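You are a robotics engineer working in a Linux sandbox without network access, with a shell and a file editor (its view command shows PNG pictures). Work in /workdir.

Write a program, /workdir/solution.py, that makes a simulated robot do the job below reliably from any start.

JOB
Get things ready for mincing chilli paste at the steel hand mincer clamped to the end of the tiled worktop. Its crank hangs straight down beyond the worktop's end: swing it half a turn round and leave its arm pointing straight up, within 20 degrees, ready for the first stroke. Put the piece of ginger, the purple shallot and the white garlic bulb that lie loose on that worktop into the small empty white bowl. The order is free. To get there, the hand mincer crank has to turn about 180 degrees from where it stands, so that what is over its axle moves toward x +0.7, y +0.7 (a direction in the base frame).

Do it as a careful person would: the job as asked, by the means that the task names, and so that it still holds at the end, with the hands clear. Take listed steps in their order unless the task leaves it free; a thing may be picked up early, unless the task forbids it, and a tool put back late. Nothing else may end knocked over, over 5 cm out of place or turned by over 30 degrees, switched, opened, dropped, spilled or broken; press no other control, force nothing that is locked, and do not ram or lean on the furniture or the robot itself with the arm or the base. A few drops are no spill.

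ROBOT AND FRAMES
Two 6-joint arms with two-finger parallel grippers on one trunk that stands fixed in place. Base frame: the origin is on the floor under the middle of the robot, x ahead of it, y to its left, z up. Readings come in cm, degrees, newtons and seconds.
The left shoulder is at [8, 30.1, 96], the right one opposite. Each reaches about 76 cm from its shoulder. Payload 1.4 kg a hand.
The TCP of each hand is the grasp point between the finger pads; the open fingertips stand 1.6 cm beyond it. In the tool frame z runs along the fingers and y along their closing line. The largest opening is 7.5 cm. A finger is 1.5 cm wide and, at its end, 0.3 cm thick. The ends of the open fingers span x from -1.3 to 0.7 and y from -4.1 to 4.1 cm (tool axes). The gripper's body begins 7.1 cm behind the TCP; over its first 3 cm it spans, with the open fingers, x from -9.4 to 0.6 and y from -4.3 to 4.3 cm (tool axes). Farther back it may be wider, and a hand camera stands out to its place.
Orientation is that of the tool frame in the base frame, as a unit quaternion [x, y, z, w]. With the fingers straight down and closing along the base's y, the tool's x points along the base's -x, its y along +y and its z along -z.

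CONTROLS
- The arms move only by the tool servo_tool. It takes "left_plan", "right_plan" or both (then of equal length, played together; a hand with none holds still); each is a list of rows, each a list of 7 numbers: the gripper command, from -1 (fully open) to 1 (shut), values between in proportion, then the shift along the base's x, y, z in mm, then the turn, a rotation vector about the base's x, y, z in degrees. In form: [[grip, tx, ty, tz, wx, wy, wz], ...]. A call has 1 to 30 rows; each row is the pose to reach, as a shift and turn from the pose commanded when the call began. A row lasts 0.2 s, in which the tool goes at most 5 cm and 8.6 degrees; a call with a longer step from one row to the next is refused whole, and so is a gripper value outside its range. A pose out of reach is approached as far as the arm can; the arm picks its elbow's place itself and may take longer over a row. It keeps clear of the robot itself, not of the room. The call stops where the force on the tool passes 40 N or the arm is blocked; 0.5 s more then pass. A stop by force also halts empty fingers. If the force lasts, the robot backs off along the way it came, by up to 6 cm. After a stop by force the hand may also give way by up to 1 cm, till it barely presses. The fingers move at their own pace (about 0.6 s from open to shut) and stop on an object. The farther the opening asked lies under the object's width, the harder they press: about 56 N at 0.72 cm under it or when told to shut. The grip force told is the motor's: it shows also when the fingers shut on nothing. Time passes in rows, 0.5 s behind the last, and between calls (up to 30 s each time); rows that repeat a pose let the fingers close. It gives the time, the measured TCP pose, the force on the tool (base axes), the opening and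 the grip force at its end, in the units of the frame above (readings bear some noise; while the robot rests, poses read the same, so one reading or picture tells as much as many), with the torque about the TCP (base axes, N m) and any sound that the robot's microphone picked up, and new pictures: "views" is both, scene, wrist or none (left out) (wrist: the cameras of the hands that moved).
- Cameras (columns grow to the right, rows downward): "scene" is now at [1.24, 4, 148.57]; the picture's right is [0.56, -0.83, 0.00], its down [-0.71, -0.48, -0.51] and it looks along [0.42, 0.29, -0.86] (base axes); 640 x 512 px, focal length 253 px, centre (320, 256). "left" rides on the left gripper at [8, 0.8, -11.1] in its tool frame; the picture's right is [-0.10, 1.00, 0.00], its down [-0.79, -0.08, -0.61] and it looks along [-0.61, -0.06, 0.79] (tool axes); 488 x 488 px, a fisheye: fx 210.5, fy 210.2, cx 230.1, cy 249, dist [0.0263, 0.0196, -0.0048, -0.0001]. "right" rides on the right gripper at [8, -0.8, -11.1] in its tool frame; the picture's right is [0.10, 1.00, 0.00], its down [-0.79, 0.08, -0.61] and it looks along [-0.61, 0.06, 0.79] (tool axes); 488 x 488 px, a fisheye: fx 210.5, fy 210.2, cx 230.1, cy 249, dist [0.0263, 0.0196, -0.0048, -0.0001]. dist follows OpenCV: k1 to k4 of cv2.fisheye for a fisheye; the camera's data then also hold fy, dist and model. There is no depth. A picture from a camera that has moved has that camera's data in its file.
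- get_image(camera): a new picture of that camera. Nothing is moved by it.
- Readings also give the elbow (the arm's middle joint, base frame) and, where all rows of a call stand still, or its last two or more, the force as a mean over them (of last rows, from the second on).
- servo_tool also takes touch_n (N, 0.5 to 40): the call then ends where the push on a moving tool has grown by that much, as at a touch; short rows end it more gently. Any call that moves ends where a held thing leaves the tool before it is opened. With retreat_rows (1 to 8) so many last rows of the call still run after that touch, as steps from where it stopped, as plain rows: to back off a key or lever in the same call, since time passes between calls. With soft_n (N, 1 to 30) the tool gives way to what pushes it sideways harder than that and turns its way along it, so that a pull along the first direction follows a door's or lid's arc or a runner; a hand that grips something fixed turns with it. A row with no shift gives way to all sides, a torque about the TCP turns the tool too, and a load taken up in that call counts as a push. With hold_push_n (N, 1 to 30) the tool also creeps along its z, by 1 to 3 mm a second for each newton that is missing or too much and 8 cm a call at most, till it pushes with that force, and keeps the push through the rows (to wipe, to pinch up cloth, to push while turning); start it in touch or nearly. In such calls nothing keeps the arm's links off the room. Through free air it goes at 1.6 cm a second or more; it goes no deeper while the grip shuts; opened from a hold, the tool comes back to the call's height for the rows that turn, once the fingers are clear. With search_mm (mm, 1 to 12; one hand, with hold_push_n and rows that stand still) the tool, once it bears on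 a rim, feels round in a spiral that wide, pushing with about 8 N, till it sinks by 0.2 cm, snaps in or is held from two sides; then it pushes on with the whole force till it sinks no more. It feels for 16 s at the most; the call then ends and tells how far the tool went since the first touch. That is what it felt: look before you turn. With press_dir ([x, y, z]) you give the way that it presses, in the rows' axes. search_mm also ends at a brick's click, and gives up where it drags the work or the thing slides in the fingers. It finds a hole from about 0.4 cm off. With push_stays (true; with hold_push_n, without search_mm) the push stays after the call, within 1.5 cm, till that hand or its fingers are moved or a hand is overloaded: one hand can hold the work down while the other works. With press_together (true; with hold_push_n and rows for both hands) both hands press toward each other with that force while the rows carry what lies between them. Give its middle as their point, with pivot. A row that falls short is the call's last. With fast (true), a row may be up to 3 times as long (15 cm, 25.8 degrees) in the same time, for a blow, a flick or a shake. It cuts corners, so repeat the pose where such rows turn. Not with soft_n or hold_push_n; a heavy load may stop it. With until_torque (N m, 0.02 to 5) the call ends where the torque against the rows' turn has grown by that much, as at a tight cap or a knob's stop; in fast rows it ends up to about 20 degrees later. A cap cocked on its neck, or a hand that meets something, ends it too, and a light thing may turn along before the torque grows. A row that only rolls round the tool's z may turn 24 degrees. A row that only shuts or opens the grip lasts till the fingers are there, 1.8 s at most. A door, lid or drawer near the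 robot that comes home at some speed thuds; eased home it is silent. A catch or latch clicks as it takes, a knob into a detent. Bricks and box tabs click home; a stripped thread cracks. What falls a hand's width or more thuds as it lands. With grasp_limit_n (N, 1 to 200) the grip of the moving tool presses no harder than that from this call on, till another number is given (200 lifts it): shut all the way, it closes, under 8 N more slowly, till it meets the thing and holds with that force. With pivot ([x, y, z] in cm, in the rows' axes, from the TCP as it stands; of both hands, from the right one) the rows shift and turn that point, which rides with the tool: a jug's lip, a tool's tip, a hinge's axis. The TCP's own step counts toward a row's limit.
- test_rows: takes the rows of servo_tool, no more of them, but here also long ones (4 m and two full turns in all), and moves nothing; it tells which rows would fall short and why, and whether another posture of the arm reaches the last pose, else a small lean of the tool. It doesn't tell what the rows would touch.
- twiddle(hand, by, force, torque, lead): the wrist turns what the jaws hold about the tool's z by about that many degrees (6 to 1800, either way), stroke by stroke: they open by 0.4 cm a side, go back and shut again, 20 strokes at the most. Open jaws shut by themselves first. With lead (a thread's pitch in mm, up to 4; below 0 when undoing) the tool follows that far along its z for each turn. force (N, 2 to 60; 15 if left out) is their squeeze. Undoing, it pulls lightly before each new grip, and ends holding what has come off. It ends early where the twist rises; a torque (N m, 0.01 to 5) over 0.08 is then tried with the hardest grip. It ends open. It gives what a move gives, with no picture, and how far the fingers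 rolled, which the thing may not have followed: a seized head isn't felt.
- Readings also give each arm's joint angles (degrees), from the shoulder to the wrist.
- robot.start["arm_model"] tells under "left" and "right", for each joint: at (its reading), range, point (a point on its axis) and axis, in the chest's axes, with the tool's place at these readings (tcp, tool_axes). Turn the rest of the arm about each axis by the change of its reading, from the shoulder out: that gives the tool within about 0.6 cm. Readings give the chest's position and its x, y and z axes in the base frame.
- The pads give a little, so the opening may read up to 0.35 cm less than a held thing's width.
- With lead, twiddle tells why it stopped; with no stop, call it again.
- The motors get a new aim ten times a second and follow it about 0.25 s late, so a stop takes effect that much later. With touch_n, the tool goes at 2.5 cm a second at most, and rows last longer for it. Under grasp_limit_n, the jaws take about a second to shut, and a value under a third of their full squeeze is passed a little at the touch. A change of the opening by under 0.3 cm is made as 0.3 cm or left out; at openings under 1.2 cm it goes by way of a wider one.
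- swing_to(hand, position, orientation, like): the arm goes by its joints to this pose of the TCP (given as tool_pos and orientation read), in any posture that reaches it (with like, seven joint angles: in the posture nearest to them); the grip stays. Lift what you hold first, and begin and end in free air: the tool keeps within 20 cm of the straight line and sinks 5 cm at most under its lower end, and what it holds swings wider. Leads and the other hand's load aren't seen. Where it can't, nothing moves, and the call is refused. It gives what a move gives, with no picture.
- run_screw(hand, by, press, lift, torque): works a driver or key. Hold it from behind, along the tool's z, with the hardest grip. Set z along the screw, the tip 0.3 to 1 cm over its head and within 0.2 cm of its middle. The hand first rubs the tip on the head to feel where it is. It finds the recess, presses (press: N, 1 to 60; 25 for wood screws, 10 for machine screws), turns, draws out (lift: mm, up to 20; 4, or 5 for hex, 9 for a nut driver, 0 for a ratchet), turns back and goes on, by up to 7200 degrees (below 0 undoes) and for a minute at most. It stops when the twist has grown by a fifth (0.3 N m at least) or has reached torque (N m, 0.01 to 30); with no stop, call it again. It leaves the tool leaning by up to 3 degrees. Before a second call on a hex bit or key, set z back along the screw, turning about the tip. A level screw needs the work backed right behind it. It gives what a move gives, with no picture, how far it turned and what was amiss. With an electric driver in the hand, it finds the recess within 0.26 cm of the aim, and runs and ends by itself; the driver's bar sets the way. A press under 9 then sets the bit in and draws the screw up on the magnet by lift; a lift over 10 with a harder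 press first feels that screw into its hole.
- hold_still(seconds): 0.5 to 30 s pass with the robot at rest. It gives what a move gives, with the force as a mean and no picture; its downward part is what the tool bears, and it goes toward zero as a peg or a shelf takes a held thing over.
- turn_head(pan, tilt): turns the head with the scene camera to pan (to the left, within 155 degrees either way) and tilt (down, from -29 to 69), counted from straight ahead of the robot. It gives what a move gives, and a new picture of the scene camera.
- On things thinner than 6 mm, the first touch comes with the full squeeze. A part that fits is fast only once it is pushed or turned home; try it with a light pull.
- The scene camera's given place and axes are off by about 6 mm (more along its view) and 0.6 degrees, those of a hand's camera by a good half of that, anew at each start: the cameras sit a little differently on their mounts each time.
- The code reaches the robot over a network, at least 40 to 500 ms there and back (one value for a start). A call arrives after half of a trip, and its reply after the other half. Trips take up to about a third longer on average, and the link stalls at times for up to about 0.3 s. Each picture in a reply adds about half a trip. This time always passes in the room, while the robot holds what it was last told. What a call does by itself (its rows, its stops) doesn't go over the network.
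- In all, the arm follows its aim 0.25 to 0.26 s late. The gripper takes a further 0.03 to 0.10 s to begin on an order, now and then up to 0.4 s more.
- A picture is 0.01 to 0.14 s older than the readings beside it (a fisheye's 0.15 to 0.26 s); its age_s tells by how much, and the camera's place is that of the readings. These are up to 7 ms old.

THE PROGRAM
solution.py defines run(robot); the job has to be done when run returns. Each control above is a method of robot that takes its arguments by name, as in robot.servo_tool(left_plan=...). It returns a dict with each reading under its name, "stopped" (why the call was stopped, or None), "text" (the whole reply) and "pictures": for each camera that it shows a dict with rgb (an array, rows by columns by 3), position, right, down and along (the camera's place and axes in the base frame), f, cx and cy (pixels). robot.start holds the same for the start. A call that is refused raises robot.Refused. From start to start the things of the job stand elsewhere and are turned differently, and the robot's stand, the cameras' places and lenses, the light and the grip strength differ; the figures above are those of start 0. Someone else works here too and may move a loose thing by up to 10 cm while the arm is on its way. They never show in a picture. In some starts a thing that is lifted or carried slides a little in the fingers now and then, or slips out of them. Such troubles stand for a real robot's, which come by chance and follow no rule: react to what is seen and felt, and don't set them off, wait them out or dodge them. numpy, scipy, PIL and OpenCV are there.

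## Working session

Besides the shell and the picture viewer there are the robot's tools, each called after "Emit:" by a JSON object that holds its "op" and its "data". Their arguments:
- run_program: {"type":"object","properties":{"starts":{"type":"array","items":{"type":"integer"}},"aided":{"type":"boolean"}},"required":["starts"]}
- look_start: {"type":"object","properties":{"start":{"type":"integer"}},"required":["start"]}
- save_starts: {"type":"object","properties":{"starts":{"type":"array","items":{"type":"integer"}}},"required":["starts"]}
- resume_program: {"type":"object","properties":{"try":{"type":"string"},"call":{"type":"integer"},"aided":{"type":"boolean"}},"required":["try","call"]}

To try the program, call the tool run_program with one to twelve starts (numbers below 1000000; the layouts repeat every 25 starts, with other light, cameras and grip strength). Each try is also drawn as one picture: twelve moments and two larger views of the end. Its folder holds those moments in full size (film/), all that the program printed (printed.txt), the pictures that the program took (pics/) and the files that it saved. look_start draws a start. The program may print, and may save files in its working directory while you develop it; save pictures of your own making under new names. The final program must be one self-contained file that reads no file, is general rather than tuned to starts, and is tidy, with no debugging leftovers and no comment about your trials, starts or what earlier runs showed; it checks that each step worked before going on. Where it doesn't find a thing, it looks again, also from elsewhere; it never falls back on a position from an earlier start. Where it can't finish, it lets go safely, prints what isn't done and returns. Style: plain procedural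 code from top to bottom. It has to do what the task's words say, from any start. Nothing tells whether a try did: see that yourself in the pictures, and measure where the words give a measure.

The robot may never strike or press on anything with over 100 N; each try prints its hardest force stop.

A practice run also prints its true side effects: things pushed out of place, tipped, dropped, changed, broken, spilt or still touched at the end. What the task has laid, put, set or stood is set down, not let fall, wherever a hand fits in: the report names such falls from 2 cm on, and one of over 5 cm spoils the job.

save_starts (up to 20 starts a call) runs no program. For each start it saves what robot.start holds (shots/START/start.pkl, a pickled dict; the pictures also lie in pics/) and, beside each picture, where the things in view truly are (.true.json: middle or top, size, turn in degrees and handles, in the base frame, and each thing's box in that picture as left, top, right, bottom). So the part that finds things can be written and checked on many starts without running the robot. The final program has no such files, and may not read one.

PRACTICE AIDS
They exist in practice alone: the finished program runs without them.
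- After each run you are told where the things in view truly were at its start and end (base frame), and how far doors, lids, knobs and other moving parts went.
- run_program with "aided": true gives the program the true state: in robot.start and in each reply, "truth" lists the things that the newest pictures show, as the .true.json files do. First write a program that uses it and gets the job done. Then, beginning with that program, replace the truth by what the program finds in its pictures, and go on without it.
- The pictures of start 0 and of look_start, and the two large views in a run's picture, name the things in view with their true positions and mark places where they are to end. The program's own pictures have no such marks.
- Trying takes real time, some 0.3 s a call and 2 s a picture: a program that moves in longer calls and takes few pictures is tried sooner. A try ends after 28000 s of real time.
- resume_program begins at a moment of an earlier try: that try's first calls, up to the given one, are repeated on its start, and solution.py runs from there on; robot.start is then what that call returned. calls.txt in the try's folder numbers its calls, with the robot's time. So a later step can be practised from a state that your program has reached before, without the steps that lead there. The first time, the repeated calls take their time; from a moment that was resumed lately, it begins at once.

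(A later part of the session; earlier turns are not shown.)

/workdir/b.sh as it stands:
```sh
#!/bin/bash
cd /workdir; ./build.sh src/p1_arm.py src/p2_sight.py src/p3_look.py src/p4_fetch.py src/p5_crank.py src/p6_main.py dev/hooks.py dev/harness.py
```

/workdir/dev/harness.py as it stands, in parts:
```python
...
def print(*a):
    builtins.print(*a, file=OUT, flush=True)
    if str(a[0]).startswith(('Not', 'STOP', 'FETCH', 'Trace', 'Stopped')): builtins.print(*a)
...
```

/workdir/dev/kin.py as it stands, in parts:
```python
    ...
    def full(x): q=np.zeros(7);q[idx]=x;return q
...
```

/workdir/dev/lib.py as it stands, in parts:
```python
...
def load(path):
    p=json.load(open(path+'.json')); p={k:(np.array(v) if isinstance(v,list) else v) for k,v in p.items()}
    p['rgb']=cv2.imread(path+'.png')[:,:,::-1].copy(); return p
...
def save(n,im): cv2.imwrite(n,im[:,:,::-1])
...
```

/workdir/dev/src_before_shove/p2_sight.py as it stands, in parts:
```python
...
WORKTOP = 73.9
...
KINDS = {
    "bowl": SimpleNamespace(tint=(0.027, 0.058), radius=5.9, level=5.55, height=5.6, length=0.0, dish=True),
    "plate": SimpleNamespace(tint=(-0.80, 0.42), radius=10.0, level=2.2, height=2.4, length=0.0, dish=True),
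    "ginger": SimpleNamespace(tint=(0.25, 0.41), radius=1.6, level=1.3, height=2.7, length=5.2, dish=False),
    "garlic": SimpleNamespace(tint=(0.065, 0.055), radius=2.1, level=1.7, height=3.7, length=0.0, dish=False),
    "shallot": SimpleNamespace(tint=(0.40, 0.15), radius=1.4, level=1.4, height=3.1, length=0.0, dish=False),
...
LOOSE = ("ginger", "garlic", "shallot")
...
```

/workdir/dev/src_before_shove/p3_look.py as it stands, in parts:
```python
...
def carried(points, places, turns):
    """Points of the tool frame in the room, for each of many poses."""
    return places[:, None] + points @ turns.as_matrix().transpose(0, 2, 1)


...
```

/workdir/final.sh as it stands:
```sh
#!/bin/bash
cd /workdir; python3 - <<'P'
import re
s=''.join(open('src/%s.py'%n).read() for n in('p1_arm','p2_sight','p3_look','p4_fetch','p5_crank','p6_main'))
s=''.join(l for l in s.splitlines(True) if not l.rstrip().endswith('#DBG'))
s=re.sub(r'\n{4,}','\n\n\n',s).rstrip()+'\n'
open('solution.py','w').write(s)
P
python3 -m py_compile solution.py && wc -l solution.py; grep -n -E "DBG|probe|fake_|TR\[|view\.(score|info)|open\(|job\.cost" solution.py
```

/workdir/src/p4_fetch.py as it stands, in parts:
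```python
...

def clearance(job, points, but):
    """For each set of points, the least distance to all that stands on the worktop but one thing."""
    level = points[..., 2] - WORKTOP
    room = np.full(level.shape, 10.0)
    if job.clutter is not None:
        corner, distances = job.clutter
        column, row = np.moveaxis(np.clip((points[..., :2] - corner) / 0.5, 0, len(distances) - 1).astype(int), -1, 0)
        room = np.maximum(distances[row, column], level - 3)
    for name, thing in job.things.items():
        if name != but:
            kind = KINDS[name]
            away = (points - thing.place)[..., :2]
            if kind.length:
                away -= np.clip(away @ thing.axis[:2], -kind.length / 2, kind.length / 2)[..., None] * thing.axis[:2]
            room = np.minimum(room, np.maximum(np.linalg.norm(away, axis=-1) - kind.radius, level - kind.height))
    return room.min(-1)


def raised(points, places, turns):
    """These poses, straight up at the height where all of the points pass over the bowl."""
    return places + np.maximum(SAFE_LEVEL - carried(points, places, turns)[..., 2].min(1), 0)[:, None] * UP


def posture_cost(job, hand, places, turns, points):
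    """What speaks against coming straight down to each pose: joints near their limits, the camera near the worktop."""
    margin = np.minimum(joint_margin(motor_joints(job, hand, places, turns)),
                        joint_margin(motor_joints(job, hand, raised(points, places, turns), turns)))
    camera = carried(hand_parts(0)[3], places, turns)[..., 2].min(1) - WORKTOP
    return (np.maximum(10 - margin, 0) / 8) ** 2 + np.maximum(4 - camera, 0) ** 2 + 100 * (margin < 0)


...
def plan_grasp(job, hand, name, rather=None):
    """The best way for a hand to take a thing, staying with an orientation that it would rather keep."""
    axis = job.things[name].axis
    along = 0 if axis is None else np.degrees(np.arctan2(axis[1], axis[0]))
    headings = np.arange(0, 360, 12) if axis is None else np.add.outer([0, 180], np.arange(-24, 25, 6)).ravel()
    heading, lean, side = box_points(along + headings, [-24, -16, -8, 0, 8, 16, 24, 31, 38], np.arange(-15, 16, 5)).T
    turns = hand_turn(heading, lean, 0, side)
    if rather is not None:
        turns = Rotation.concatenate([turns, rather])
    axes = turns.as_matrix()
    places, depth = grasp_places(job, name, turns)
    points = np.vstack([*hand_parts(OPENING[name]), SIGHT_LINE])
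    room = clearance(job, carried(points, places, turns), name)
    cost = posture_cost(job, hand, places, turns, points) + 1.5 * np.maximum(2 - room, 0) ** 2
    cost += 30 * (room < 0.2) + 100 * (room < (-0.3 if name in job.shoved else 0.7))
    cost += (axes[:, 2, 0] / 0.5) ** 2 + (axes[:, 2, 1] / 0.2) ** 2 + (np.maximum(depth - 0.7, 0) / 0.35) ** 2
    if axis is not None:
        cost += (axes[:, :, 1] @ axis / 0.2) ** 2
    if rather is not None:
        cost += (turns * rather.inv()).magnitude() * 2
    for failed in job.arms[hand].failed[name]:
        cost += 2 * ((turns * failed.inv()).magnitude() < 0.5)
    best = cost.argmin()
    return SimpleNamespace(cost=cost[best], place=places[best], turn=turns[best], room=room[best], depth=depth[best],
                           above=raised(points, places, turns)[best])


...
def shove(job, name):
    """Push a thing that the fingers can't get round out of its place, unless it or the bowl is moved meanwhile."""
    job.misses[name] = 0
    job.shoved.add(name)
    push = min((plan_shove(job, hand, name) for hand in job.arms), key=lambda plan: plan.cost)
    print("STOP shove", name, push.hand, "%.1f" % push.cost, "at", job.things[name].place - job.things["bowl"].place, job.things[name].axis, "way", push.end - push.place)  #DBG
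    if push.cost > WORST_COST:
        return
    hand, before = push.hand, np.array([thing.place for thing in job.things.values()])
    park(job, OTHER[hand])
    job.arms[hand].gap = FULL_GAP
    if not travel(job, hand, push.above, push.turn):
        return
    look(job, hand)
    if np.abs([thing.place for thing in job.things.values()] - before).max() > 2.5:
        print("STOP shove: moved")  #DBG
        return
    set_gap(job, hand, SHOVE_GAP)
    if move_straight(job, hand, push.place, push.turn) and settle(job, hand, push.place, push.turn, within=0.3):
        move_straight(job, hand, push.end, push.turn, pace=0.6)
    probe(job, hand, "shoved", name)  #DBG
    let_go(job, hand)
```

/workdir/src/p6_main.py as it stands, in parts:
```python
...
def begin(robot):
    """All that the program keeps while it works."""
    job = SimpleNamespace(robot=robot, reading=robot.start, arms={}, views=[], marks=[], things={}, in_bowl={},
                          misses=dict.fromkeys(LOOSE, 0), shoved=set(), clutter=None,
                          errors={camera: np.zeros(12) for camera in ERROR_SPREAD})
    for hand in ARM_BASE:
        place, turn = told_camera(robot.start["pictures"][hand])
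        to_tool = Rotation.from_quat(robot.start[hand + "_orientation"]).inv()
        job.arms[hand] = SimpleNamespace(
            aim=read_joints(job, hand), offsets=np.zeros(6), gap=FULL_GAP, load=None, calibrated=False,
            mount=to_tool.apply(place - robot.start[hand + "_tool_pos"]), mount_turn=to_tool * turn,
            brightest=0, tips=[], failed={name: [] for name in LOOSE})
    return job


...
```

```bash
cd /workdir; python3 dev/summ.py 031; grep -v "stock\|^    bowl" runs/031_start58/dbg.txt | cut -c1-170 | head -16;  grep -v "stock\|^    bowl" runs/030_start58/dbg.txt | cut -c1-170 | head -7; python3 - <<'P'
import pickle,numpy as np
np.set_printoptions(suppress=True,linewidth=200,precision=1)
for s,lo,hi,h in ((65,34,48,'left'),(66,34,48,'left'),(58,26,42,'left')):
  L=pickle.load(open('/workdir/runs/031_start%d/log.pkl'%s,'rb'));print(s)
  for i in range(lo,hi):
    e=L[i];r=e['r'];kw=e['kw']
    g=[t['centre'] for t in r.get('truth') or [] if t['name']=='ginger']
    if 'clock' in r:
        h='left' if 'left_plan' in kw else 'right'
        pl=kw.get(h+'_plan')
        print(i,e['call'],r['clock'],h,r[h+'_tool_pos'],'F',r[h+'_contact_force'],'gap',r[h+'_finger_gap'],'rows',None if pl is None else (len(pl),np.array(pl[-1])),g)
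    else: print(i,e['call'],g)
P
```

```text
53 gi r2.4 z3.2 ga r1.2 z3.4 sh r2.7 z2.8 down [4.3, 5.4, 7.0] bowl 0.4 0 crank [] fails 3 caught 0 unseen 3 ginger moved [-5.5 -3.9]@151
58 gi r1.3 z4.7 ga r2.5 z3.4 sh r2.4 z2.8 down [4.0, 3.8, 5.7] bowl 0.0 -1 crank [] fails 4 caught 0 unseen 0 ginger moved [-1.6  5.5]@183
61 gi r1.0 z4.3 ga r2.7 z3.5 sh r3.0 z2.7 down [4.0, 5.7, 5.0] bowl 0.3 -2 crank [] fails 1 caught 0 unseen 1
62 gi r1.1 z4.2 ga r2.6 z3.5 sh r3.0 z2.7 down [4.5, 5.0, 6.5] bowl 0.0 0 crank [] fails 1 caught 0 unseen 1
63 gi r1.3 z5.1 ga r1.7 z3.4 sh r3.0 z2.9 down [4.3, 5.4, 6.4] bowl 0.1 1 crank [] fails 1 caught 0 unseen 1
64 gi r1.1 z5.0 ga r2.6 z3.4 sh r2.3 z2.7 down [6.9, 4.9, 7.0] bowl 0.0 0 crank [] fails 3 caught 0 unseen 0 ginger moved [-6.8 -3.7]@174
65 gi r41.9 z-67.7 ga r1.3 z3.4 sh r3.0 z2.9 down [4.1, 4.1] bowl 0.1 0 crank [] fails 1 caught 0 unseen 0
66 gi r21.2 z-72.3 ga r2.4 z3.4 sh r2.3 z2.7 down [5.0, 3.9] bowl 0.0 0 crank [] fails 1 caught 0 unseen 0
survey 44.9 ['bowl', 'plate', 'ginger', 'garlic', 'shallot'] {}
  plan ginger left 5.7 2.9 room 0.8 depth 0.70 fall 1.6 [-36.  41. 108.  24. -14. 116.] [-21.  66.  52.  34.   2. -86.]
  plan ginger right 6.6 1.8 room 0.7 depth 0.91 fall 2.0 [50. 56. 79.  9. 13. 17.] [29. 68. 51. 19. -2. 28.]
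  near ginger 2.7 shift [0.36 0.16 0.  ] off [-0.   -0.01  3.47] landmark [-0.43 -0.6   0.14]
  near ginger 0 shift [0.84 0.53 0.  ] off [-0.77 -0.58 -0.16] landmark [-1.21 -1.15  0.15]
   open ginger from bowl [-17.7   8.4   1.3] B [60.9  3.6 76.7] 50.0 tcp [-17.71   8.94  -3.67] z [ 0.58  0.23 -0.78] y [-0.37  0.93  0.01]
   back ginger from bowl [-17.7   8.4   1.3] B [60.9  3.6 76.7] 50.0 tcp [-19.32   8.18  -0.74] z [ 0.57  0.23 -0.79] y [-0.37  0.93  0.01]
FETCH FAILED ginger
survey 77.6 ['bowl', 'plate', 'ginger', 'garlic', 'shallot'] {}
  plan garlic left 0.5 0.2 room 4.6 depth 0.74 fall 0.8 [-44.  64.  61.  49. -15. 112.] [-22.  70.  48.  25.  22.  26.]
  plan garlic right 0.3 4.2 room 1.7 depth 0.73 fall 1.9 [  40.   65.   56.   57.    8. -104.] [ 34.  70.  51.  10.   2. -48.]
  near garlic 3.7 shift [-0.08  0.09  0.  ] off [0.22 0.04 4.45] landmark [ 0.05  0.1  -0.13]
  near garlic 0 shift [-0.04  0.06  0.  ] off [ 0.06  0.   -0.05] landmark [ 0.07  0.08 -0.11]
  lifted garlic gap 4.12 in tool [-0.1   0.07  0.5 ] believed [-0.39 -0.    0.67] shift [0.89 0.49 0.  ]
  release 0.3 fall 0.8 [ 1.2   0.   -1.99]
   first garlic from bowl [ 1.  -0.4  4.5] B [60.9  3.6 76.7] 50.0 tcp [ 0.43 -0.46 -1.01] z [ 0.67  0.05 -0.74] y [-0.08  1.   -0.01]
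survey 44.3 ['bowl', 'plate', 'ginger', 'garlic', 'shallot'] {}
  plan ginger left 5.6 2.9 room 0.8 depth 0.70 fall 1.6 [-36.  41. 108.  24. -15. 116.] [-21.  66.  52.  34.   2. -86.]
  plan ginger right 6.6 1.8 room 0.7 depth 0.91 fall 2.0 [50. 56. 79.  9. 13. 17.] [29. 68. 51. 19. -2. 28.]
  near ginger 2.7 shift [ 0.31 -0.05  0.  ] off [0.12 0.04 3.4 ] landmark [-0.34 -0.5   0.14]
  near ginger 0 shift [0.57 0.49 0.  ] off [-0.44 -0.59 -0.23] landmark [-0.82 -1.03  0.14]
  lifted ginger gap 3.2 in tool [ 1.3   0.1  -0.04] believed [-0.2   0.    0.99] shift [1.72 0.21 0.  ]
STOP-FAKE near ginger 184 7.5
65
34 servo_tool 60.0 left [50.39, 12.48, 76.05] F [0.1, 0.4, 0.8] gap 6.8 rows (1, array([-0.8,  0. ,  0. ,  0. ,  0. ,  0. ,  0. ])) [[50.7, 13.0, 75.2]]
35 get_image [[50.7, 13.0, 75.2]]
36 servo_tool 64.7 left [50.3, 12.51, 75.82] F [-3.3, 2.7, 0.6] gap 3.46 rows (4, array([1., 0., 0., 0., 0., 0., 0.])) [[50.7, 13.1, 75.2]]
37 servo_tool 67.1 left [50.17, 12.57, 83.62] F [12.4, -4.4, -0.9] gap 3.46 rows (6, array([ 1. ,  1.2,  0.2, 89.2,  0.2, -0.4,  0.1])) [[50.5, 13.1, 82.9]]
38 get_image [[50.5, 13.1, 82.9]]
39 servo_tool 72.8 left [50.7, -10.87, 83.97] F [-3.2, 3.0, -0.6] gap 3.46 rows (23, array([   1. ,    8.3, -235.7,   -0.4,   24. ,  -31. , -148.7])) [[51.0, -9.9, 82.4]]
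40 servo_tool 73.8 left [50.92, -11.08, 83.67] F [1.9, -1.7, 0.7] gap 3.46 rows (1, array([  1. ,   0.1,  -0.1, -12. ,  -0. ,   0. ,  -0. ])) [[51.2, -10.1, 82.1]]
41 servo_tool 75.5 left [50.94, -11.06, 83.65] F [-5.1, 5.4, 0.1] gap 4.25 rows (4, array([-0.1,  0. ,  0. ,  0. ,  0. ,  0. ,  0. ])) [[17.1, -1.9, 6.2]]
42 servo_tool 79.3 left [50.94, -11.09, 83.66] F [0.2, 1.0, 0.7] gap 0.0 rows (4, array([1., 0., 0., 0., 0., 0., 0.])) [[17.1, -1.9, 6.2]]
43 servo_tool 81.0 left [50.95, -11.08, 83.65] F [-1.8, 1.5, -1.0] gap 1.1 rows (4, array([0.7, 0. , 0. , 0. , 0. , 0. , 0. ])) [[17.1, -1.9, 6.2]]
44 get_image [[17.1, -1.9, 6.2]]
45 servo_tool 82.6 left [50.8, -10.94, 84.46] F [0.4, -0.5, -2.4] gap 1.1 rows (2, array([ 0.7, -1.2, -0.3, 18.1, -0.5, -0. ,  0. ])) [[17.1, -1.9, 6.2]]
46 servo_tool 84.2 left [50.2, -10.3, 87.05] F [5.1, -5.7, -0.9] gap 1.1 rows (4, array([ 0.7, -9. ,  8.4, 27.5, -0. ,  0. , -0. ])) [[17.1, -1.9, 6.2]]
47 get_image [[17.1, -1.9, 6.2]]
66
34 servo_tool 61.2 left [54.26, 14.19, 75.75] F [2.0, -1.0, 1.0] gap 6.79 rows (1, array([-0.8,  0.2, -0.5,  1.6,  0. ,  0. , -0. ])) [[54.4, 14.4, 75.2]]
35 servo_tool 62.1 left [54.25, 14.19, 75.74] F [1.8, 0.7, 0.2] gap 6.79 rows (1, array([-0.8,  0. ,  0. ,  0. ,  0. ,  0. ,  0. ])) [[54.4, 14.4, 75.2]]
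36 get_image [[54.4, 14.4, 75.2]]
37 servo_tool 66.5 left [54.07, 14.21, 75.63] F [-0.8, 0.5, -0.1] gap 3.43 rows (4, array([1., 0., 0., 0., 0., 0., 0.])) [[54.2, 14.4, 75.3]]
38 servo_tool 68.4 left [53.73, 14.4, 82.81] F [-0.3, -0.2, -2.6] gap 3.43 rows (6, array([ 1. ,  1.1,  0.6, 86.4, -0. , -0.1,  0.1])) [[53.8, 14.5, 82.3]]
39 get_image [[53.8, 14.5, 82.3]]
40 servo_tool 71.0 left [51.47, -3.3, 82.13] F [6.3, -5.5, -1.5] gap 3.43 rows (8, array([   1. ,  -23.7, -176.7,   -8. ,   -5.7,  -28.9,   -4.4])) [[51.6, -3.2, 81.7]]
41 servo_tool 72.1 left [51.62, -3.47, 81.94] F [4.9, -4.3, 0.0] gap 3.43 rows (1, array([  1. ,  -0. ,   0. , -11.9,  -0. ,  -0. ,   0. ])) [[51.8, -3.4, 81.6]]
42 servo_tool 73.8 left [51.65, -3.42, 81.94] F [1.5, -1.4, -0.8] gap 4.21 rows (4, array([-0.1,  0. ,  0. ,  0. ,  0. ,  0. ,  0. ])) [[39.2, -10.6, 1.6]]
43 servo_tool 77.5 left [51.69, -3.39, 81.95] F [-2.2, 1.4, -0.2] gap 0.0 rows (4, array([1., 0., 0., 0., 0., 0., 0.])) [[39.2, -10.7, 1.6]]
44 servo_tool 79.2 left [51.69, -3.4, 81.96] F [-1.6, 0.7, -1.0] gap 1.09 rows (4, array([0.7, 0. , 0. , 0. , 0. , 0. , 0. ])) [[39.2, -10.7, 1.6]]
45 get_image [[39.2, -10.7, 1.6]]
46 servo_tool 80.6 left [51.38, -3.08, 81.88] F [-0.1, 0.2, -2.8] gap 1.09 rows (2, array([ 0.7, -0.5,  0.7, 12.6,  0.2,  0.2, -0. ])) [[39.2, -10.7, 1.6]]
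47 servo_tool 81.9 left [50.31, -2.37, 85.04] F [8.2, -6.1, -2.1] gap 1.09 rows (3, array([  0.7, -15.6,  11.2,  23. ,   0. ,   0. ,   0. ])) [[39.2, -10.7, 1.6]]
58
26 servo_tool 55.6 right [43.44, 10.65, 82.57] F [-4.7, -7.3, 0.4] gap 6.8 rows (21, array([  -0.8,  151.6,  453.5, -165.1,    4.9,  -25.7,   28.5])) [[43.2, 12.0, 75.2]]
27 servo_tool 56.5 right [43.4, 10.69, 82.58] F [-4.0, -4.2, 0.5] gap 6.8 rows (1, array([-0.8,  0. ,  0. ,  0. ,  0. ,  0. ,  0. ])) [[43.2, 12.0, 75.2]]
28 get_image [[43.2, 12.0, 75.2]]
29 servo_tool 58.3 right [43.9, 11.59, 82.98] F [-6.1, -8.1, 0.4] gap 6.8 rows (2, array([-0.8,  1.8,  7.6,  1.5, -0.2, -0.4, -7.8])) [[43.2, 12.0, 75.2]]
30 servo_tool 59.6 right [43.9, 11.77, 78.87] F [0.0, -0.2, 3.4] gap 6.8 rows (3, array([ -0.8,  -0.2,  -0.2, -44.4,   0. ,  -0. ,  -0. ])) [[43.2, 12.0, 75.2]]
31 servo_tool 60.5 right [43.92, 11.76, 78.89] F [0.5, -0.1, 1.9] gap 6.8 rows (1, array([-0.8,  0. ,  0. ,  0. ,  0. ,  0. ,  0. ])) [[43.2, 12.0, 75.2]]
32 get_image [[43.2, 12.0, 75.2]]
33 servo_tool 62.3 right [44.02, 11.87, 76.28] F [-0.1, -0.2, 1.6] gap 6.8 rows (2, array([ -0.8,   1.3,   1.6, -26.1,  -0.1,  -0. ,   0. ])) [[43.2, 12.0, 75.2]]
34 servo_tool 63.4 right [43.99, 11.9, 75.58] F [-1.1, -0.5, 2.7] gap 6.8 rows (2, array([-0.8, -0.8, -0.9, -6.7, -0. , -0. ,  0. ])) [[43.2, 12.0, 75.2]]
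35 servo_tool 64.3 right [43.87, 11.8, 75.38] F [2.5, 3.2, 0.5] gap 6.8 rows (1, array([-0.8, -0.6, -1.1, -1.1,  0. ,  0. , -0. ])) [[43.2, 12.0, 75.2]]
36 servo_tool 65.1 right [43.89, 11.76, 75.35] F [0.8, 0.2, 1.3] gap 6.8 rows (1, array([-0.8,  0. ,  0. ,  0. ,  0. ,  0. ,  0. ])) [[43.2, 12.0, 75.2]]
37 get_image [[43.2, 12.0, 75.2]]
38 servo_tool 67.5 right [43.91, 11.77, 75.27] F [0.8, -0.2, 1.6] gap 7.48 rows (4, array([-1.,  0.,  0.,  0.,  0.,  0.,  0.])) [[43.2, 12.0, 75.2]]
39 get_image [[43.2, 12.0, 75.2]]
40 servo_tool 68.8 right [43.62, 11.41, 75.42] F [0.3, -0.9, -3.6] gap 7.52 rows (2, array([-1. ,  1.4,  2.1, 19.1,  0.7, -0.2,  0.2])) [[43.2, 12.0, 75.2]]
41 servo_tool 70.1 right [42.3, 10.99, 78.2] F [4.6, 5.8, -2.1] gap 7.52 rows (3, array([ -1. , -17.2,  -7.3,  23.4,  -0. ,  -0. ,   0. ])) [[43.2, 12.0, 75.2]]
```

```bash
cd /workdir; python3 - <<'P'
import pickle,numpy as np
from PIL import Image
L=pickle.load(open('/workdir/runs/031_start58/log.pkl','rb'));h='right'
sel=[np.asarray(L[i]['r']['pictures'][h]['rgb']) for i in (28,32,37)]
Image.fromarray(np.hstack([im[90:350,100:360] for im in sel])).resize((1560,520),Image.BICUBIC).save('/tmp/b.png')
P
sed -n 225,450p src/p2_sight.py; ls shots | tr '\n' ' '; for f in runs/*_start{8,33,208}/dbg.txt; do echo $f; grep -E "plan ginger|near ginger|lifted ginger|FETCH" $f | cut -c1-130|head -8; done
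```

```text
    return np.clip(along, 0, 1) / (1 + (across / width) ** 4) / (1 + (along / 2.2) ** 8)


def bare(colour):
    """1 where the worktop itself shows."""
    plain = (np.linalg.norm(colour[..., :2], axis=-1) < 0.045) & (colour[..., 2] > -0.8)
    return np.where(np.isnan(colour[..., 2]), np.nan, plain).astype(np.float32)


def mean_within(image, inner, outer):
    """The mean of the known values in a ring round each cell, and the share of them that is known."""
    span = np.arange(-int(outer), int(outer) + 1)
    distance = np.hypot(*np.meshgrid(span, span))
    ring = ((distance >= inner) & (distance <= outer)).astype(np.float32)
    known, total = (cv2.filter2D(layer.astype(np.float32), -1, ring / ring.sum(), borderType=cv2.BORDER_CONSTANT)
                    for layer in (~np.isnan(image), np.nan_to_num(image)))
    return total / np.maximum(known, 0.05), known


def search(view, colour, like, name, middle, reach, allowed):
    """The level place within reach of a middle that looks most like the thing, and how much so, up to 1."""
    kind = KINDS[name]
    step = min(kind.radius / 5, 0.5)
    points = grid_around(middle, reach + 2.6 * kind.radius, step)
    seen = sample(view, like, points)
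    inner = (1.15 if kind.dish else 1.6) * kind.radius / step
    inside, known = mean_within(seen, 0, (0.95 if kind.dish else 0.8) * kind.radius / step)
    score = (inside - mean_within(seen, inner, inner + 1.5 / step)[0]) * np.minimum(known / 0.6, 1)
    if allowed is None:
        score *= np.minimum(mean_within(bare(sample(view, colour, points)), inner, inner + 1.5 / step)[0] / 0.3, 1)
    else:
        score *= allowed(points)
    score[np.linalg.norm(points - middle, axis=2) > reach] = 0
    best = np.unravel_index(score.argmax(), score.shape)
    view.score = score[best]  #DBG
    return points[best], score[best]


def facing_axes(view, middle):
    """Two axes at right angles to the line of sight to a place."""
    sight = unit(middle - view.place)
    first = unit(np.cross(sight, view.turn.apply([0, 1, 0])))
    return np.array([first, np.cross(sight, first)])


def fit_outline(view, like, name, middle):
    """Fit a circle to a round thing's outline. Gives its middle and how many cm that may be off, or None."""
    kind = KINDS[name]
    axes = np.eye(3)[:2] if kind.dish else facing_axes(view, middle)
    angles = np.linspace(0, 2 * np.pi, 48, endpoint=False)
    spokes = np.c_[np.cos(angles), np.sin(angles)]
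    radius = kind.radius
    for _ in range(3):
        radii = radius + min(0.8 * radius, 2.2) * np.linspace(-1, 1, 41)
        along = sample(view, like, middle + radii[None, :, None] * (spokes @ axes)[:, None])
        windows = np.lib.stride_tricks.sliding_window_view(along, 13, axis=1)
        drop = np.nan_to_num(windows @ np.array([1, 2, 3, 4, 4, 3, 0, -3, -4, -4, -3, -2, -1]) / 17, nan=-1)
        at = drop[:, 1:-1].argmax(1) + 1
        before, best, after = (drop[np.arange(48), at + shift] for shift in (-1, 0, 1))
        good = (best > 0.25) & (np.minimum(before, after) > -1) & (best >= np.maximum(before, after))
        if kind.dish:
            sight = middle + radius * spokes @ axes - view.place
            good &= np.sum(sight[:, :2] * spokes, 1) > 0.25 * sight[:, 2]
        if good.sum() < 13:
            return None
        edges = radii[at[good] + 6, None] * spokes[good]
        noise = 0.04 + 0.7 * np.linalg.norm(middle - view.place) / view.lens["f"]
        slack = 0.03 * kind.radius if kind.dish else 0.15 * kind.radius

        def misfit(circle):
            off_circle = np.linalg.norm(edges - circle[:2], axis=1) - circle[2]
            return np.r_[off_circle / noise, 2 * (circle[2] - kind.radius) / slack]

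        fit = least_squares(misfit, [0, 0, radius], loss="cauchy")
        middle, radius = middle + fit.x[:2] @ axes, fit.x[2]
    agree = np.abs(fit.fun[:-1]) < 2.5
    view.info = (int(agree.sum()), round(radius, 2))  #DBG
    if agree.sum() < 13 or abs(radius / kind.radius - 1) > (0.15 if kind.dish else 0.3):
        return None
    slopes = np.vstack([np.c_[spokes[good][agree], np.ones(agree.sum())] / noise / 2, [0, 0, 1 / slack]])
    return middle, np.sqrt(np.linalg.eigvalsh(np.linalg.inv(slopes.T @ slopes)[:2, :2])[-1]), None


def fit_blob(view, like, name, middle):
    """The middle of a long thing's patch, how many cm that may be off and its level axis, or None."""
    kind = KINDS[name]
    points = grid_around(middle, 8, 0.1, facing_axes(view, middle))
    seen = sample(view, like, points)
    patch = cv2.morphologyEx((seen > 0.45).astype(np.uint8), cv2.MORPH_CLOSE, np.ones((5, 5), np.uint8))
    labels = cv2.connectedComponents(patch)[1]
    patch = labels == np.bincount(labels[70:91, 70:91].ravel(), minlength=2)[1:].argmax() + 1
    area = patch.sum() * 0.01 / (2 * kind.radius * (kind.length + kind.radius))
    rim = (cv2.dilate(patch.astype(np.uint8), np.ones((5, 5), np.uint8)) > 0) & ~patch
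    view.info = (round(area, 2), round(np.isnan(seen[rim]).mean(), 2))  #DBG
    if not 0.25 < area < 1.6 or np.isnan(seen[rim]).mean() > 0.12:
        return None
    rays = points[patch] - view.place
    sight = rays.mean(0)
    level = rays[:, :2] * ((middle[2] - view.place[2]) / rays[:, 2:])
    spread = np.cov(level.T) - np.outer(sight[:2], sight[:2]) / sight[2] ** 2 * (kind.height - kind.level) ** 2 / 5
    axis = np.r_[np.linalg.eigh(spread)[1][:, 1], 0]
    # The nearer end looks larger, so the middle is taken in the plane through the axis.
    normal = sight - (sight @ axis) * axis
    depth = np.clip((sight @ normal) / (rays @ normal), 0.7, 1.4)
    centre = view.place + np.average(rays * depth[:, None], 0, depth ** 3)
    return centre, 0.15 + 3 * np.isnan(seen[rim]).mean(), axis


def spot(view, name, middle, reach, allowed=None, bowl=None):
    """Look for a thing near a place, on the bare worktop unless a test of places or a bowl round it is given.

    Gives its ray, the ray's doubt in degrees, its place, its axis and its score, or None.
    """
    kind = KINDS[name]
    view.score = view.info = None  #DBG
    if bowl is None:
        ground, tint = ground_colour(view, middle, max(reach, 10) + 1.5 * kind.radius), kind.tint
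    else:
        ground, tint = ground_colour(view, bowl, 4), np.subtract(kind.tint, KINDS["bowl"].tint)
    if ground is None:
        return None
    colour = view.colour - ground
    like = likeness(colour, tint)
    if kind.dish:
        like[colour[..., 0] > 0.11] = np.nan  # what lies in a dish tells nothing about the dish
    rough, score = search(view, colour, like, name, middle, reach, allowed)
    if score < (0.55 if allowed is None else 0.4):
        return None
    fit = (fit_blob if kind.length else fit_outline)(view, like, name, rough)
    if fit is None:
        return None
    centre, doubt, axis = fit
    ray = view.turn.inv().apply(unit(centre - view.place))
    doubt = np.hypot(0.25, np.degrees(np.hypot(doubt, 0.08) / np.linalg.norm(centre - view.place)))
    return SimpleNamespace(ray=ray, doubt=doubt, place=meet_plane(view, ray, middle), axis=axis, score=score)


# ---------------------------------------------------------------- calibration

TIP_DOUBT = 0.25  # degrees by which a fingertip's ray may be off
# How far off each camera's turn and place on its mount and the six joints of its arm may be.
ERROR_SPREAD = {
    "scene": np.array([0.6, 0.6, 0.6, 0.45, 0.45, 0.8, 1, 1, 1, 1, 1, 1]),
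    "left": np.array([0.35, 0.35, 0.35, 0.3, 0.3, 0.7, 1.5, 3, 3.5, 4, 2.5, 2.5]),
    "right": np.array([0.35, 0.35, 0.35, 0.3, 0.3, 0.7, 1.5, 3, 3.5, 4, 2.5, 2.5]),
}


def camera_poses(job, camera, views, errors):
    """Where a camera truly was at these views, given its errors."""
    if camera in job.arms:
        arm = job.arms[camera]
        places, turns = tool_pose(camera, np.array([view.joints for view in views]) + errors[6:])
        places, turns = places + turns.apply(arm.mount), turns * arm.mount_turn
    else:
        places, turns = zip(*[told_camera(view.lens) for view in views])
        places, turns = np.array(places), Rotation.concatenate(turns)
    return places + turns.apply(errors[3:6]), turns * Rotation.from_rotvec(errors[:3], degrees=True)


def calibrate(job):
    """Fit the errors of cameras and joints, and the landmarks' places, to all that has been seen."""
    groups = []
    for camera in ERROR_SPREAD:
        views = [view for view in job.views if view.camera == camera]
        sights = [(k, mark, sight.ray, sight.doubt)
                  for k, view in enumerate(views) for mark, sight in view.sights.items()]
        tips = job.arms[camera].tips if camera in job.arms else []
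        if views:
            groups.append((camera, views, Rotation.concatenate([view.room_turn.inv() for view in views]),
                           np.array([view.room_weight for view in views]),
                           [np.array(column) for column in zip(*sights)], np.array(tips)))
    first = np.array([mark.first for mark in job.marks]).reshape(-1, 3)
    cut = 12 * len(groups)

    def misfit(guess):
        marks = guess[cut:].reshape(-1, 3)
        parts = [(marks - first) / [30, 30, 0.25]]
        for (camera, views, from_room, weights, sights, tips), errors in zip(groups, guess[:cut].reshape(-1, 12)):
            places, turns = camera_poses(job, camera, views, errors)
            parts += [errors / ERROR_SPREAD[camera] / 2,
                      np.einsum("nij,nj->ni", weights, (turns * from_room).as_rotvec(degrees=True)) / 2]
            if sights:
                k, mark, rays, doubts = sights
                parts.append(np.degrees(turns[k].apply(rays) - unit(marks[mark] - places[k])) / doubts[:, None] / 2)
            if len(tips):
                arm = job.arms[camera]
                seen = Rotation.from_rotvec(errors[:3], degrees=True).apply(tips[:, 1])
                due = unit(arm.mount_turn.inv().apply(tips[:, 0] - arm.mount) - errors[3:6])
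                parts.append(np.degrees(seen - due) / TIP_DOUBT / 2)
        return np.concatenate([part.ravel() for part in parts])

    guess = np.concatenate([job.errors[group[0]] for group in groups] + [mark.place for mark in job.marks])
    guess = least_squares(misfit, guess, loss="soft_l1", max_nfev=12, ftol=1e-3).x
    guess = least_squares(misfit, guess, loss="cauchy", max_nfev=8, ftol=1e-3).x
    job.cost = misfit(guess)  #DBG
    for mark, place in zip(job.marks, guess[cut:].reshape(-1, 3)):
        mark.place = place
    for (camera, views, *_), errors in zip(groups, guess[:cut].reshape(-1, 12)):
        job.errors[camera] = errors
        if camera in job.arms:
            job.arms[camera].offsets = errors[6:]
        for view, place, turn in zip(views, *camera_poses(job, camera, views, errors)):
            view.place, view.turn = place, turn


def note_sight(job, view, name, sight, still_within=1.5):
    """Enter a sight of a thing. A thing that is new or has been moved becomes a new landmark."""
    thing = job.things.get(name)
    if thing is not None:
        miss = np.linalg.norm(np.cross(job.marks[thing.mark].place - view.place, view.turn.apply(sight.ray)))
    if thing is None or miss > still_within:
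        job.marks.append(SimpleNamespace(first=sight.place, place=sight.place))
        thing = job.things[name] = SimpleNamespace(mark=len(job.marks) - 1, axis=None)
    thing.place, thing.axis = sight.place, sight.axis
    view.sights[thing.mark] = sight
0 1 10 11 12 13 14 15 16 17 18 19 2 20 21 22 23 24 25 26 27 28 29 3 30 31 32 33 34 35 36 37 38 39 4 5 6 7 8 9 runs/020_start8/dbg.txt
  plan ginger left 4.4 3.9 room 0.4 depth 0.79 fall 1.3 [-37.  42. 105.  29. -16. 104.] [ -22.   69.   45.   45.    1. -106.]
  plan ginger right 6.4 1.4 room 0.3 depth 1.01 fall 0.5 [48. 65. 56. 35. -1. -3.] [31. 70. 48. 20. -1.  9.]
  near ginger 3.3000000000000003 shift [0.5  0.18 0.  ] off [-0.36 -0.35  2.89] landmark [-0.32 -0.42  0.06]
  near ginger 0 shift [0.44 0.36 0.  ] off [-0.47 -0.39 -0.21] landmark [-0.74 -0.8   0.12]
  near ginger 0 shift [-0.05 -0.19  0.  ] off [ 0.02  0.22 -0.11] landmark [-0.74 -0.64  0.19]
  lifted ginger gap 3.3 in tool [ 0.68 -0.84  0.41] believed [ 0.05 -0.    0.84] shift [ 3.16 -0.53  0.  ]
runs/*_start33/dbg.txt
runs/*_start208/dbg.txtgrep: runs/*_start33/dbg.txt: No such file or directory
grep: runs/*_start208/dbg.txt: No such file or directory
```

View /tmp/b.png

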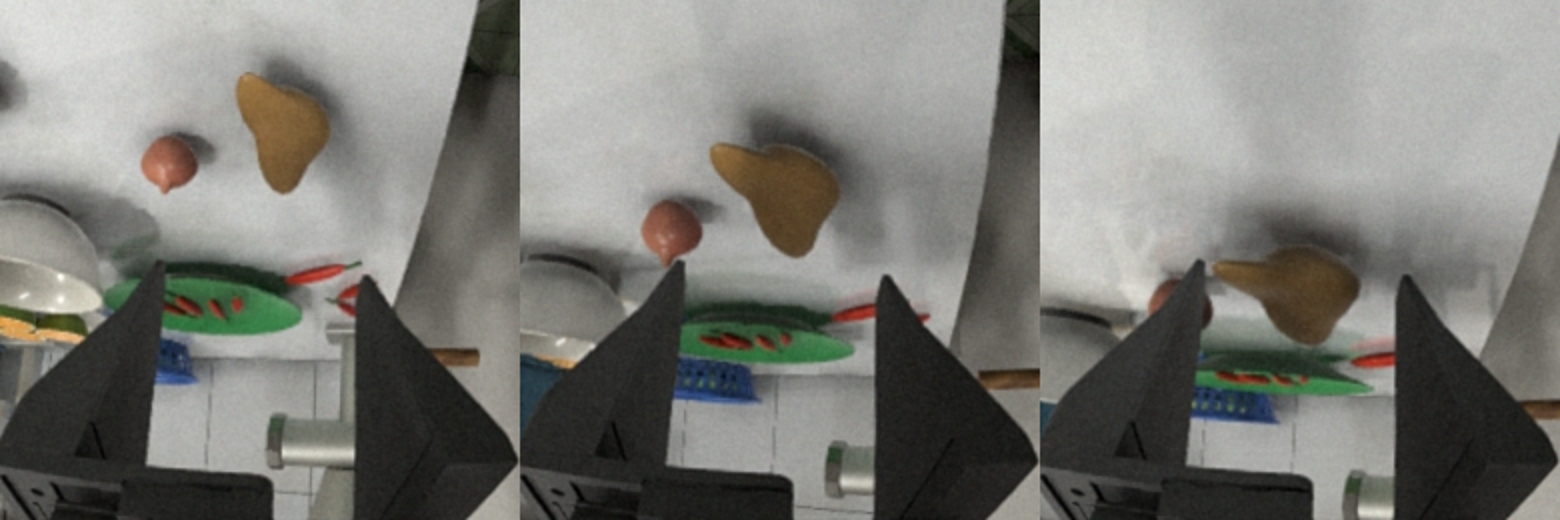

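```bash
cd /workdir; python3 - <<'P'
p='src/p4_fetch.py';s=open(p).read()
a=s.index('def clearance');b=s.index('def raised')
s=s[:a]+'''def distance_to(job, name, points):
    """For each set of points, the least distance to a thing that stands on the worktop."""
    thing, kind = job.things[name], KINDS[name]
    away = (points - thing.place)[..., :2]
    if kind.length:
        away -= np.clip(away @ thing.axis[:2], -kind.length / 2, kind.length / 2)[..., None] * thing.axis[:2]
    return np.maximum(np.linalg.norm(away, axis=-1) - kind.radius, points[..., 2] - WORKTOP - kind.height).min(-1)


def clearance(job, points, but):
    """For each set of points, the least distance to all that stands on the worktop but one thing."""
    room = np.full(points.shape[:-2], 10.0)
    if job.clutter is not None:
        corner, distances = job.clutter
        column, row = np.moveaxis(np.clip((points[..., :2] - corner) / 0.5, 0, len(distances) - 1).astype(int), -1, 0)
        room = np.maximum(distances[row, column], points[..., 2] - WORKTOP - 3).min(-1)
    return np.min([room] + [distance_to(job, name, points) for name in job.things if name != but], 0)


'''+s[b:]
s=s.replace('''    room = clearance(job, carried(points, places, turns), name)
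    cost = posture_cost(job, hand, places, turns, points) + 1.5''','''    hand_points = carried(points, places, turns)
    room = clearance(job, hand_points, name)
    cost = posture_cost(job, hand, places, turns, points) + 1.5''')
s=s.replace('100 * (room < (-0.3 if name in job.shoved else 0.7))','100 * ((room < -0.3) | (distance_to(job, "bowl", hand_points) < 0.7))')
s=s.replace("    job.shoved.add(name)\n","")
open(p,'w').write(s)
p='src/p6_main.py';s=open(p).read()
s=s.replace("""misses=dict.fromkeys(LOOSE, 0), shoved=set(), clutter=None,
                          errors=""","""misses=dict.fromkeys(LOOSE, 0), clutter=None,
                          errors=""")
open(p,'w').write(s)
P
cat > dev/cmp_plans.py <<'P'
import json,glob,numpy as np
def load(d):
    src=''.join(open('/workdir/%s/%s.py'%(d,n)).read() for n in('p1_arm','p2_sight','p3_look','p4_fetch'))
    g={};exec(''.join(l for l in src.splitlines(True) if not l.rstrip().endswith('#DBG')),g);return g
A,B=load('dev/src_before_shove'),load('src');NS=A['SimpleNamespace']
for s in range(25):
    T={}
    for f in glob.glob('/workdir/shots/%d/**/*.true.json'%s,recursive=True):
        j=json.load(open(f));j=j if isinstance(j,list) else j.get('things',j)
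        for t in j: T[t['name']]=t
    if not all(n in T for n in('ginger','garlic','shallot','sauce bowl')): print(s,'missing',list(T));continue
    th={}
    for n,m in(('bowl','sauce bowl'),('ginger','ginger'),('garlic','garlic'),('shallot','shallot')):
        a=np.radians(T[m]['yaw']);th[n]=NS(place=np.r_[T[m]['centre'][:2],73.9+A['KINDS'][n].level],axis=np.array([np.cos(a),np.sin(a),0]) if n=='ginger' else None)
    job=NS(clutter=None,things=th,arms={h:NS(offsets=np.zeros(6),failed={n:[] for n in th}) for h in('left','right')})
    o=[]
    for n in('ginger','garlic','shallot'):
        a,b=[min((g['plan_grasp'](job,h,n) for h in job.arms),key=lambda p:p.cost) for g in(A,B)]
        pts=np.vstack([*B['hand_parts'](B['OPENING'][n]),B['SIGHT_LINE']])
        o.append('%s %.1f/%.1f room %.1f bowl %.1f'%(n,a.cost,b.cost,b.room,B['distance_to'](job,'bowl',b.place+b.turn.apply(pts))));del th[n]
    print(s,*o,sep=' | ')
P
python3 dev/cmp_plans.py; python3 dev/shove_test.py 27 | tail -1; sed -n 5,10p src/p6_main.py
```

```text
0 | ginger 0.0/0.0 room 3.9 bowl 5.3 | garlic 0.1/0.1 room 1.8 bowl 1.8 | shallot 0.0/0.0 room 2.1 bowl 2.1
1 | ginger 0.0/0.0 room 3.9 bowl 7.4 | garlic 0.0/0.0 room 2.1 bowl 2.1 | shallot 0.4/0.4 room 1.7 bowl 1.7
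2 | ginger 0.0/0.0 room 3.9 bowl 12.2 | garlic 0.0/0.0 room 2.7 bowl 2.7 | shallot 0.0/0.0 room 7.8 bowl 7.8
3 | ginger 0.0/0.0 room 3.4 bowl 10.7 | garlic 0.0/0.0 room 2.0 bowl 2.2 | shallot 0.0/0.0 room 10.0 bowl 10.6
4 | ginger 0.1/0.1 room 1.9 bowl 9.2 | garlic 0.0/0.0 room 3.1 bowl 3.1 | shallot 0.0/0.0 room 5.2 bowl 5.2
5 | ginger 0.1/0.1 room 4.6 bowl 4.6 | garlic 1.1/1.1 room 4.7 bowl 4.7 | shallot 0.0/0.0 room 3.4 bowl 3.4
6 | ginger 0.3/0.3 room 1.9 bowl 5.9 | garlic 0.0/0.0 room 2.4 bowl 5.1 | shallot 0.7/0.7 room 4.1 bowl 4.1
7 | ginger 0.0/0.0 room 2.4 bowl 12.8 | garlic 0.0/0.0 room 3.8 bowl 6.8 | shallot 0.0/0.0 room 2.7 bowl 2.7
8 | ginger 3.9/3.9 room 0.7 bowl 9.1 | garlic 0.3/0.3 room 1.6 bowl 2.7 | shallot 0.0/0.0 room 2.2 bowl 2.2
9 | ginger 0.0/0.0 room 4.3 bowl 4.3 | garlic 0.0/0.0 room 2.4 bowl 6.2 | shallot 0.0/0.0 room 6.9 bowl 6.9
10 | ginger 1.4/1.4 room 2.3 bowl 5.0 | garlic 0.0/0.0 room 2.3 bowl 8.3 | shallot 0.0/0.0 room 10.0 bowl 10.0
11 | ginger 0.3/0.3 room 4.1 bowl 9.8 | garlic 0.0/0.0 room 2.2 bowl 5.9 | shallot 0.0/0.0 room 3.7 bowl 3.7
12 | ginger 0.6/0.6 room 6.0 bowl 7.2 | garlic 1.2/1.2 room 2.4 bowl 2.4 | shallot 0.0/0.0 room 5.2 bowl 5.2
13 | ginger 0.3/0.3 room 4.3 bowl 11.4 | garlic 0.0/0.0 room 2.0 bowl 4.3 | shallot 0.0/0.0 room 5.0 bowl 5.0
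14 | ginger 0.1/0.1 room 6.6 bowl 7.9 | garlic 1.6/1.6 room 3.0 bowl 3.0 | shallot 1.6/1.6 room 2.3 bowl 2.3
15 | ginger 0.3/0.3 room 1.9 bowl 9.1 | garlic 0.0/0.0 room 4.5 bowl 4.8 | shallot 0.7/0.7 room 4.2 bowl 4.2
16 | ginger 0.8/0.8 room 2.0 bowl 8.1 | garlic 1.2/1.2 room 1.9 bowl 2.1 | shallot 0.0/0.0 room 7.5 bowl 7.5
17 | ginger 0.0/0.0 room 5.1 bowl 8.1 | garlic 0.0/0.0 room 2.4 bowl 5.0 | shallot 0.0/0.0 room 10.0 bowl 11.9
18 | ginger 7.1/7.1 room 0.7 bowl 8.5 | garlic 0.1/0.1 room 3.6 bowl 3.6 | shallot 0.0/0.0 room 2.3 bowl 2.3
19 | ginger 2.6/2.6 room 0.8 bowl 3.2 | garlic 0.0/0.0 room 2.1 bowl 2.2 | shallot 0.0/0.0 room 2.3 bowl 2.3
20 | ginger 0.8/0.8 room 2.2 bowl 2.2 | garlic 1.2/1.2 room 2.1 bowl 2.1 | shallot 0.0/0.0 room 4.0 bowl 4.0
21 | ginger 0.6/0.6 room 2.0 bowl 8.3 | garlic 0.8/0.8 room 1.5 bowl 1.5 | shallot 0.0/0.0 room 2.6 bowl 2.6
22 | ginger 0.0/0.0 room 5.8 bowl 8.2 | garlic 0.0/0.0 room 3.9 bowl 5.2 | shallot 0.2/0.2 room 2.0 bowl 2.0
23 | ginger 0.0/0.0 room 5.1 bowl 17.2 | garlic 0.0/0.0 room 4.4 bowl 10.3 | shallot 1.1/1.1 room 5.6 bowl 5.6
24 | ginger 0.7/0.7 room 1.5 bowl 1.5 | garlic 0.1/0.1 room 1.9 bowl 2.2 | shallot 0.0/0.0 room 2.4 bowl 2.4
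hemmed 14 of 27 shovable 12 then free 12
def begin(robot):
    """All that the program keeps while it works."""
    job = SimpleNamespace(robot=robot, reading=robot.start, arms={}, views=[], marks=[], things={}, in_bowl={},
                          misses=dict.fromkeys(LOOSE, 0), clutter=None,
                          errors={camera: np.zeros(12) for camera in ERROR_SPREAD})
    for hand in ARM_BASE:
```

```bash
cd /workdir; sed -i "s/^FAKE_ON=.*/FAKE_ON=''/" dev/hooks.py; ./final.sh; awk 'length>120' solution.py | wc -l; python3 -m pyflakes solution.py 2>&1 | head; cp solution.py dev/final_b.py; sed -n '/^def fetch/,/^# ---.* the crank/p' solution.py; sed -n '/^def fill_bowl/,$p' solution.py
```

```text
1355 solution.py
0
python3.13: No module named pyflakes
def fetch(job, name):
    """Take a thing from the worktop and set it into the bowl. Tells whether every step went well."""
    hand = choose_hand(job, name)
    park(job, OTHER[hand])
    arrived = close_in(job, hand, name)
    job.misses[name] = 0 if arrived else job.misses[name] + 1
    place, turn = true_pose(job, hand)
    if arrived:
        shut_on(job, hand, name)
    if holds(job, hand):
        del job.things[name]
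        rise_clear(job, hand)
        if holds(job, hand) and set_into_bowl(job, hand):
            return True
    job.arms[hand].failed[name].append(turn)
    if holds(job, hand):
        carry_back(job, hand, place, turn)
    let_go(job, hand)
    return False


def track_cost(job, name, ways):
    """What speaks against sliding a thing along each way: other things, the worktop's edges, a place out of reach."""
    track = job.things[name].place + np.multiply.outer([0, 2, SHOVE_LENGTH - 1.5], ways)
    room_now, room_soon, room_then = clearance(job, track[..., None, :], name)
    astray = np.linalg.norm(track - WITHIN_REACH[0], axis=2)
    to_edges = np.array([-TO_WALL, OFF_END]).T
    outermost = (np.array([mark.place for mark in job.marks]) @ to_edges).max(0)
    barred = (room_soon < np.minimum(room_now - 0.2, 2.5)) | (astray[-1] > np.maximum(astray[0], 14))
    barred |= (track[-1] @ to_edges > outermost + 0.5).any(1)
    return 2 * np.maximum(7 - room_then, 0) + 0.5 * astray[-1] + 100 * barred


def plan_shove(job, hand, name):
    """The best way for a hand to push a thing into the open with its fingertips."""
    thing, points = job.things[name], np.vstack(hand_parts(SHOVE_GAP))
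    toward = thing.place - ARM_BASE[hand]
    postures = box_points(np.arange(0, 56, 9), np.arange(-105, 106, 35), np.arange(-30, 31, 15))
    bearings = np.arange(24) * np.pi / 12
    turns = hand_turn(np.degrees(np.arctan2(toward[1], toward[0])), *np.repeat(postures, len(bearings), 0).T)
    ways = np.tile(np.c_[np.cos(bearings), np.sin(bearings), 0 * bearings], (len(postures), 1))
    behind = ((thing.place - thing_points(name, thing.place, thing.axis)) @ ways.T).max(0) + 1.8
    places = thing.place - behind[:, None] * ways - turns.apply(1.2 * UP)
    places += (WORKTOP + 0.6 - carried(points, places, turns)[..., 2].min(1))[:, None] * UP
    ends = places + SHOVE_LENGTH * ways
    # On the way the fingertips follow in the thing's track, which may lead under the bowl's rim.
    checks = (points, places, None), (points[points[:, 2] < -1], (places + ends) / 2, name), (points, ends, name)
    room = np.min([clearance(job, carried(part, at, turns), but) for part, at, but in checks], 0)
    cost = posture_cost(job, hand, places, turns, points) + posture_cost(job, hand, ends, turns, points)
    cost += track_cost(job, name, ways) + 2 * np.maximum(1.5 - room, 0) ** 2 + 100 * (room < 0)
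    cost += 2 * np.sum(turns.apply([0, 1, 0]) * ways, 1) ** 2 + (places[:, 2] - WORKTOP - 2) ** 2
    best = cost.argmin()
    return SimpleNamespace(hand=hand, cost=cost[best], place=places[best], turn=turns[best], end=ends[best],
                           above=raised(points, places, turns)[best])


def shove(job, name):
    """Push a thing that the fingers can't get round out of its place, unless it or the bowl is moved meanwhile."""
    job.misses[name] = 0
    push = min((plan_shove(job, hand, name) for hand in job.arms), key=lambda plan: plan.cost)
    if push.cost > WORST_COST:
        return
    hand, before = push.hand, np.array([thing.place for thing in job.things.values()])
    park(job, OTHER[hand])
    job.arms[hand].gap = FULL_GAP
    if not travel(job, hand, push.above, push.turn):
        return
    look(job, hand)
    if np.abs([thing.place for thing in job.things.values()] - before).max() > 2.5:
        return
    set_gap(job, hand, SHOVE_GAP)
    if move_straight(job, hand, push.place, push.turn) and settle(job, hand, push.place, push.turn, within=0.3):
        move_straight(job, hand, push.end, push.turn, pace=0.6)
    let_go(job, hand)


# ---------------------------------------------------------------- the crank
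def fill_bowl(job):
    """Fetch the loose things, those that have given trouble last, till a fresh look shows none on the worktop."""
    survey(job)
    for hand in reversed(job.arms):
        ready_arm(job, hand)
    for _ in range(12):
        left_out = [name for name in LOOSE if name in job.things]
        if not left_out or "bowl" not in job.things:
            return
        for name in sorted(left_out, key=lambda name: sum(len(arm.failed[name]) for arm in job.arms.values())):
            if job.misses[name] >= 2:
                shove(job, name)
                break
            if not fetch(job, name):
                break
        survey(job)


def raise_crank(job):
    """Swing the crank up, and again if it doesn't stay there. Tells whether it is seen to stand up."""
    axle = find_axle(job)
    if axle is None:
        return False
    angle, goal = 0, 181
    for _ in range(5):
        ready_arm(job, "left")
        reached = angle
        if take_grip(job, axle + crank_arm(angle)):
            reached = swing_crank(job, angle, goal)
        leave_grip(job)
        angle = see_crank_angle(job, axle)
        if angle is None:
            return False
        if abs(angle - 180) <= 15:
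            return True
        if reached > goal - 5 and abs(angle) < 90:
            # A crank that has fallen swings through and comes to rest on the side that it fell from.
            goal += 6 * np.sign(angle)
    return False


def run(robot):
    """Fill the bowl, raise the crank, take the hands clear and tell what isn't done."""
    job = begin(robot)
    fill_bowl(job)
    crank_up = raise_crank(job)
    park(job, "left")
    for name in LOOSE:
        if name not in job.in_bowl or not job.in_bowl[name].seen:
            print(f"Not done: the {name} is not seen in the bowl.")
    if not crank_up:
        print("Not done: the crank is not seen to point up.")
```

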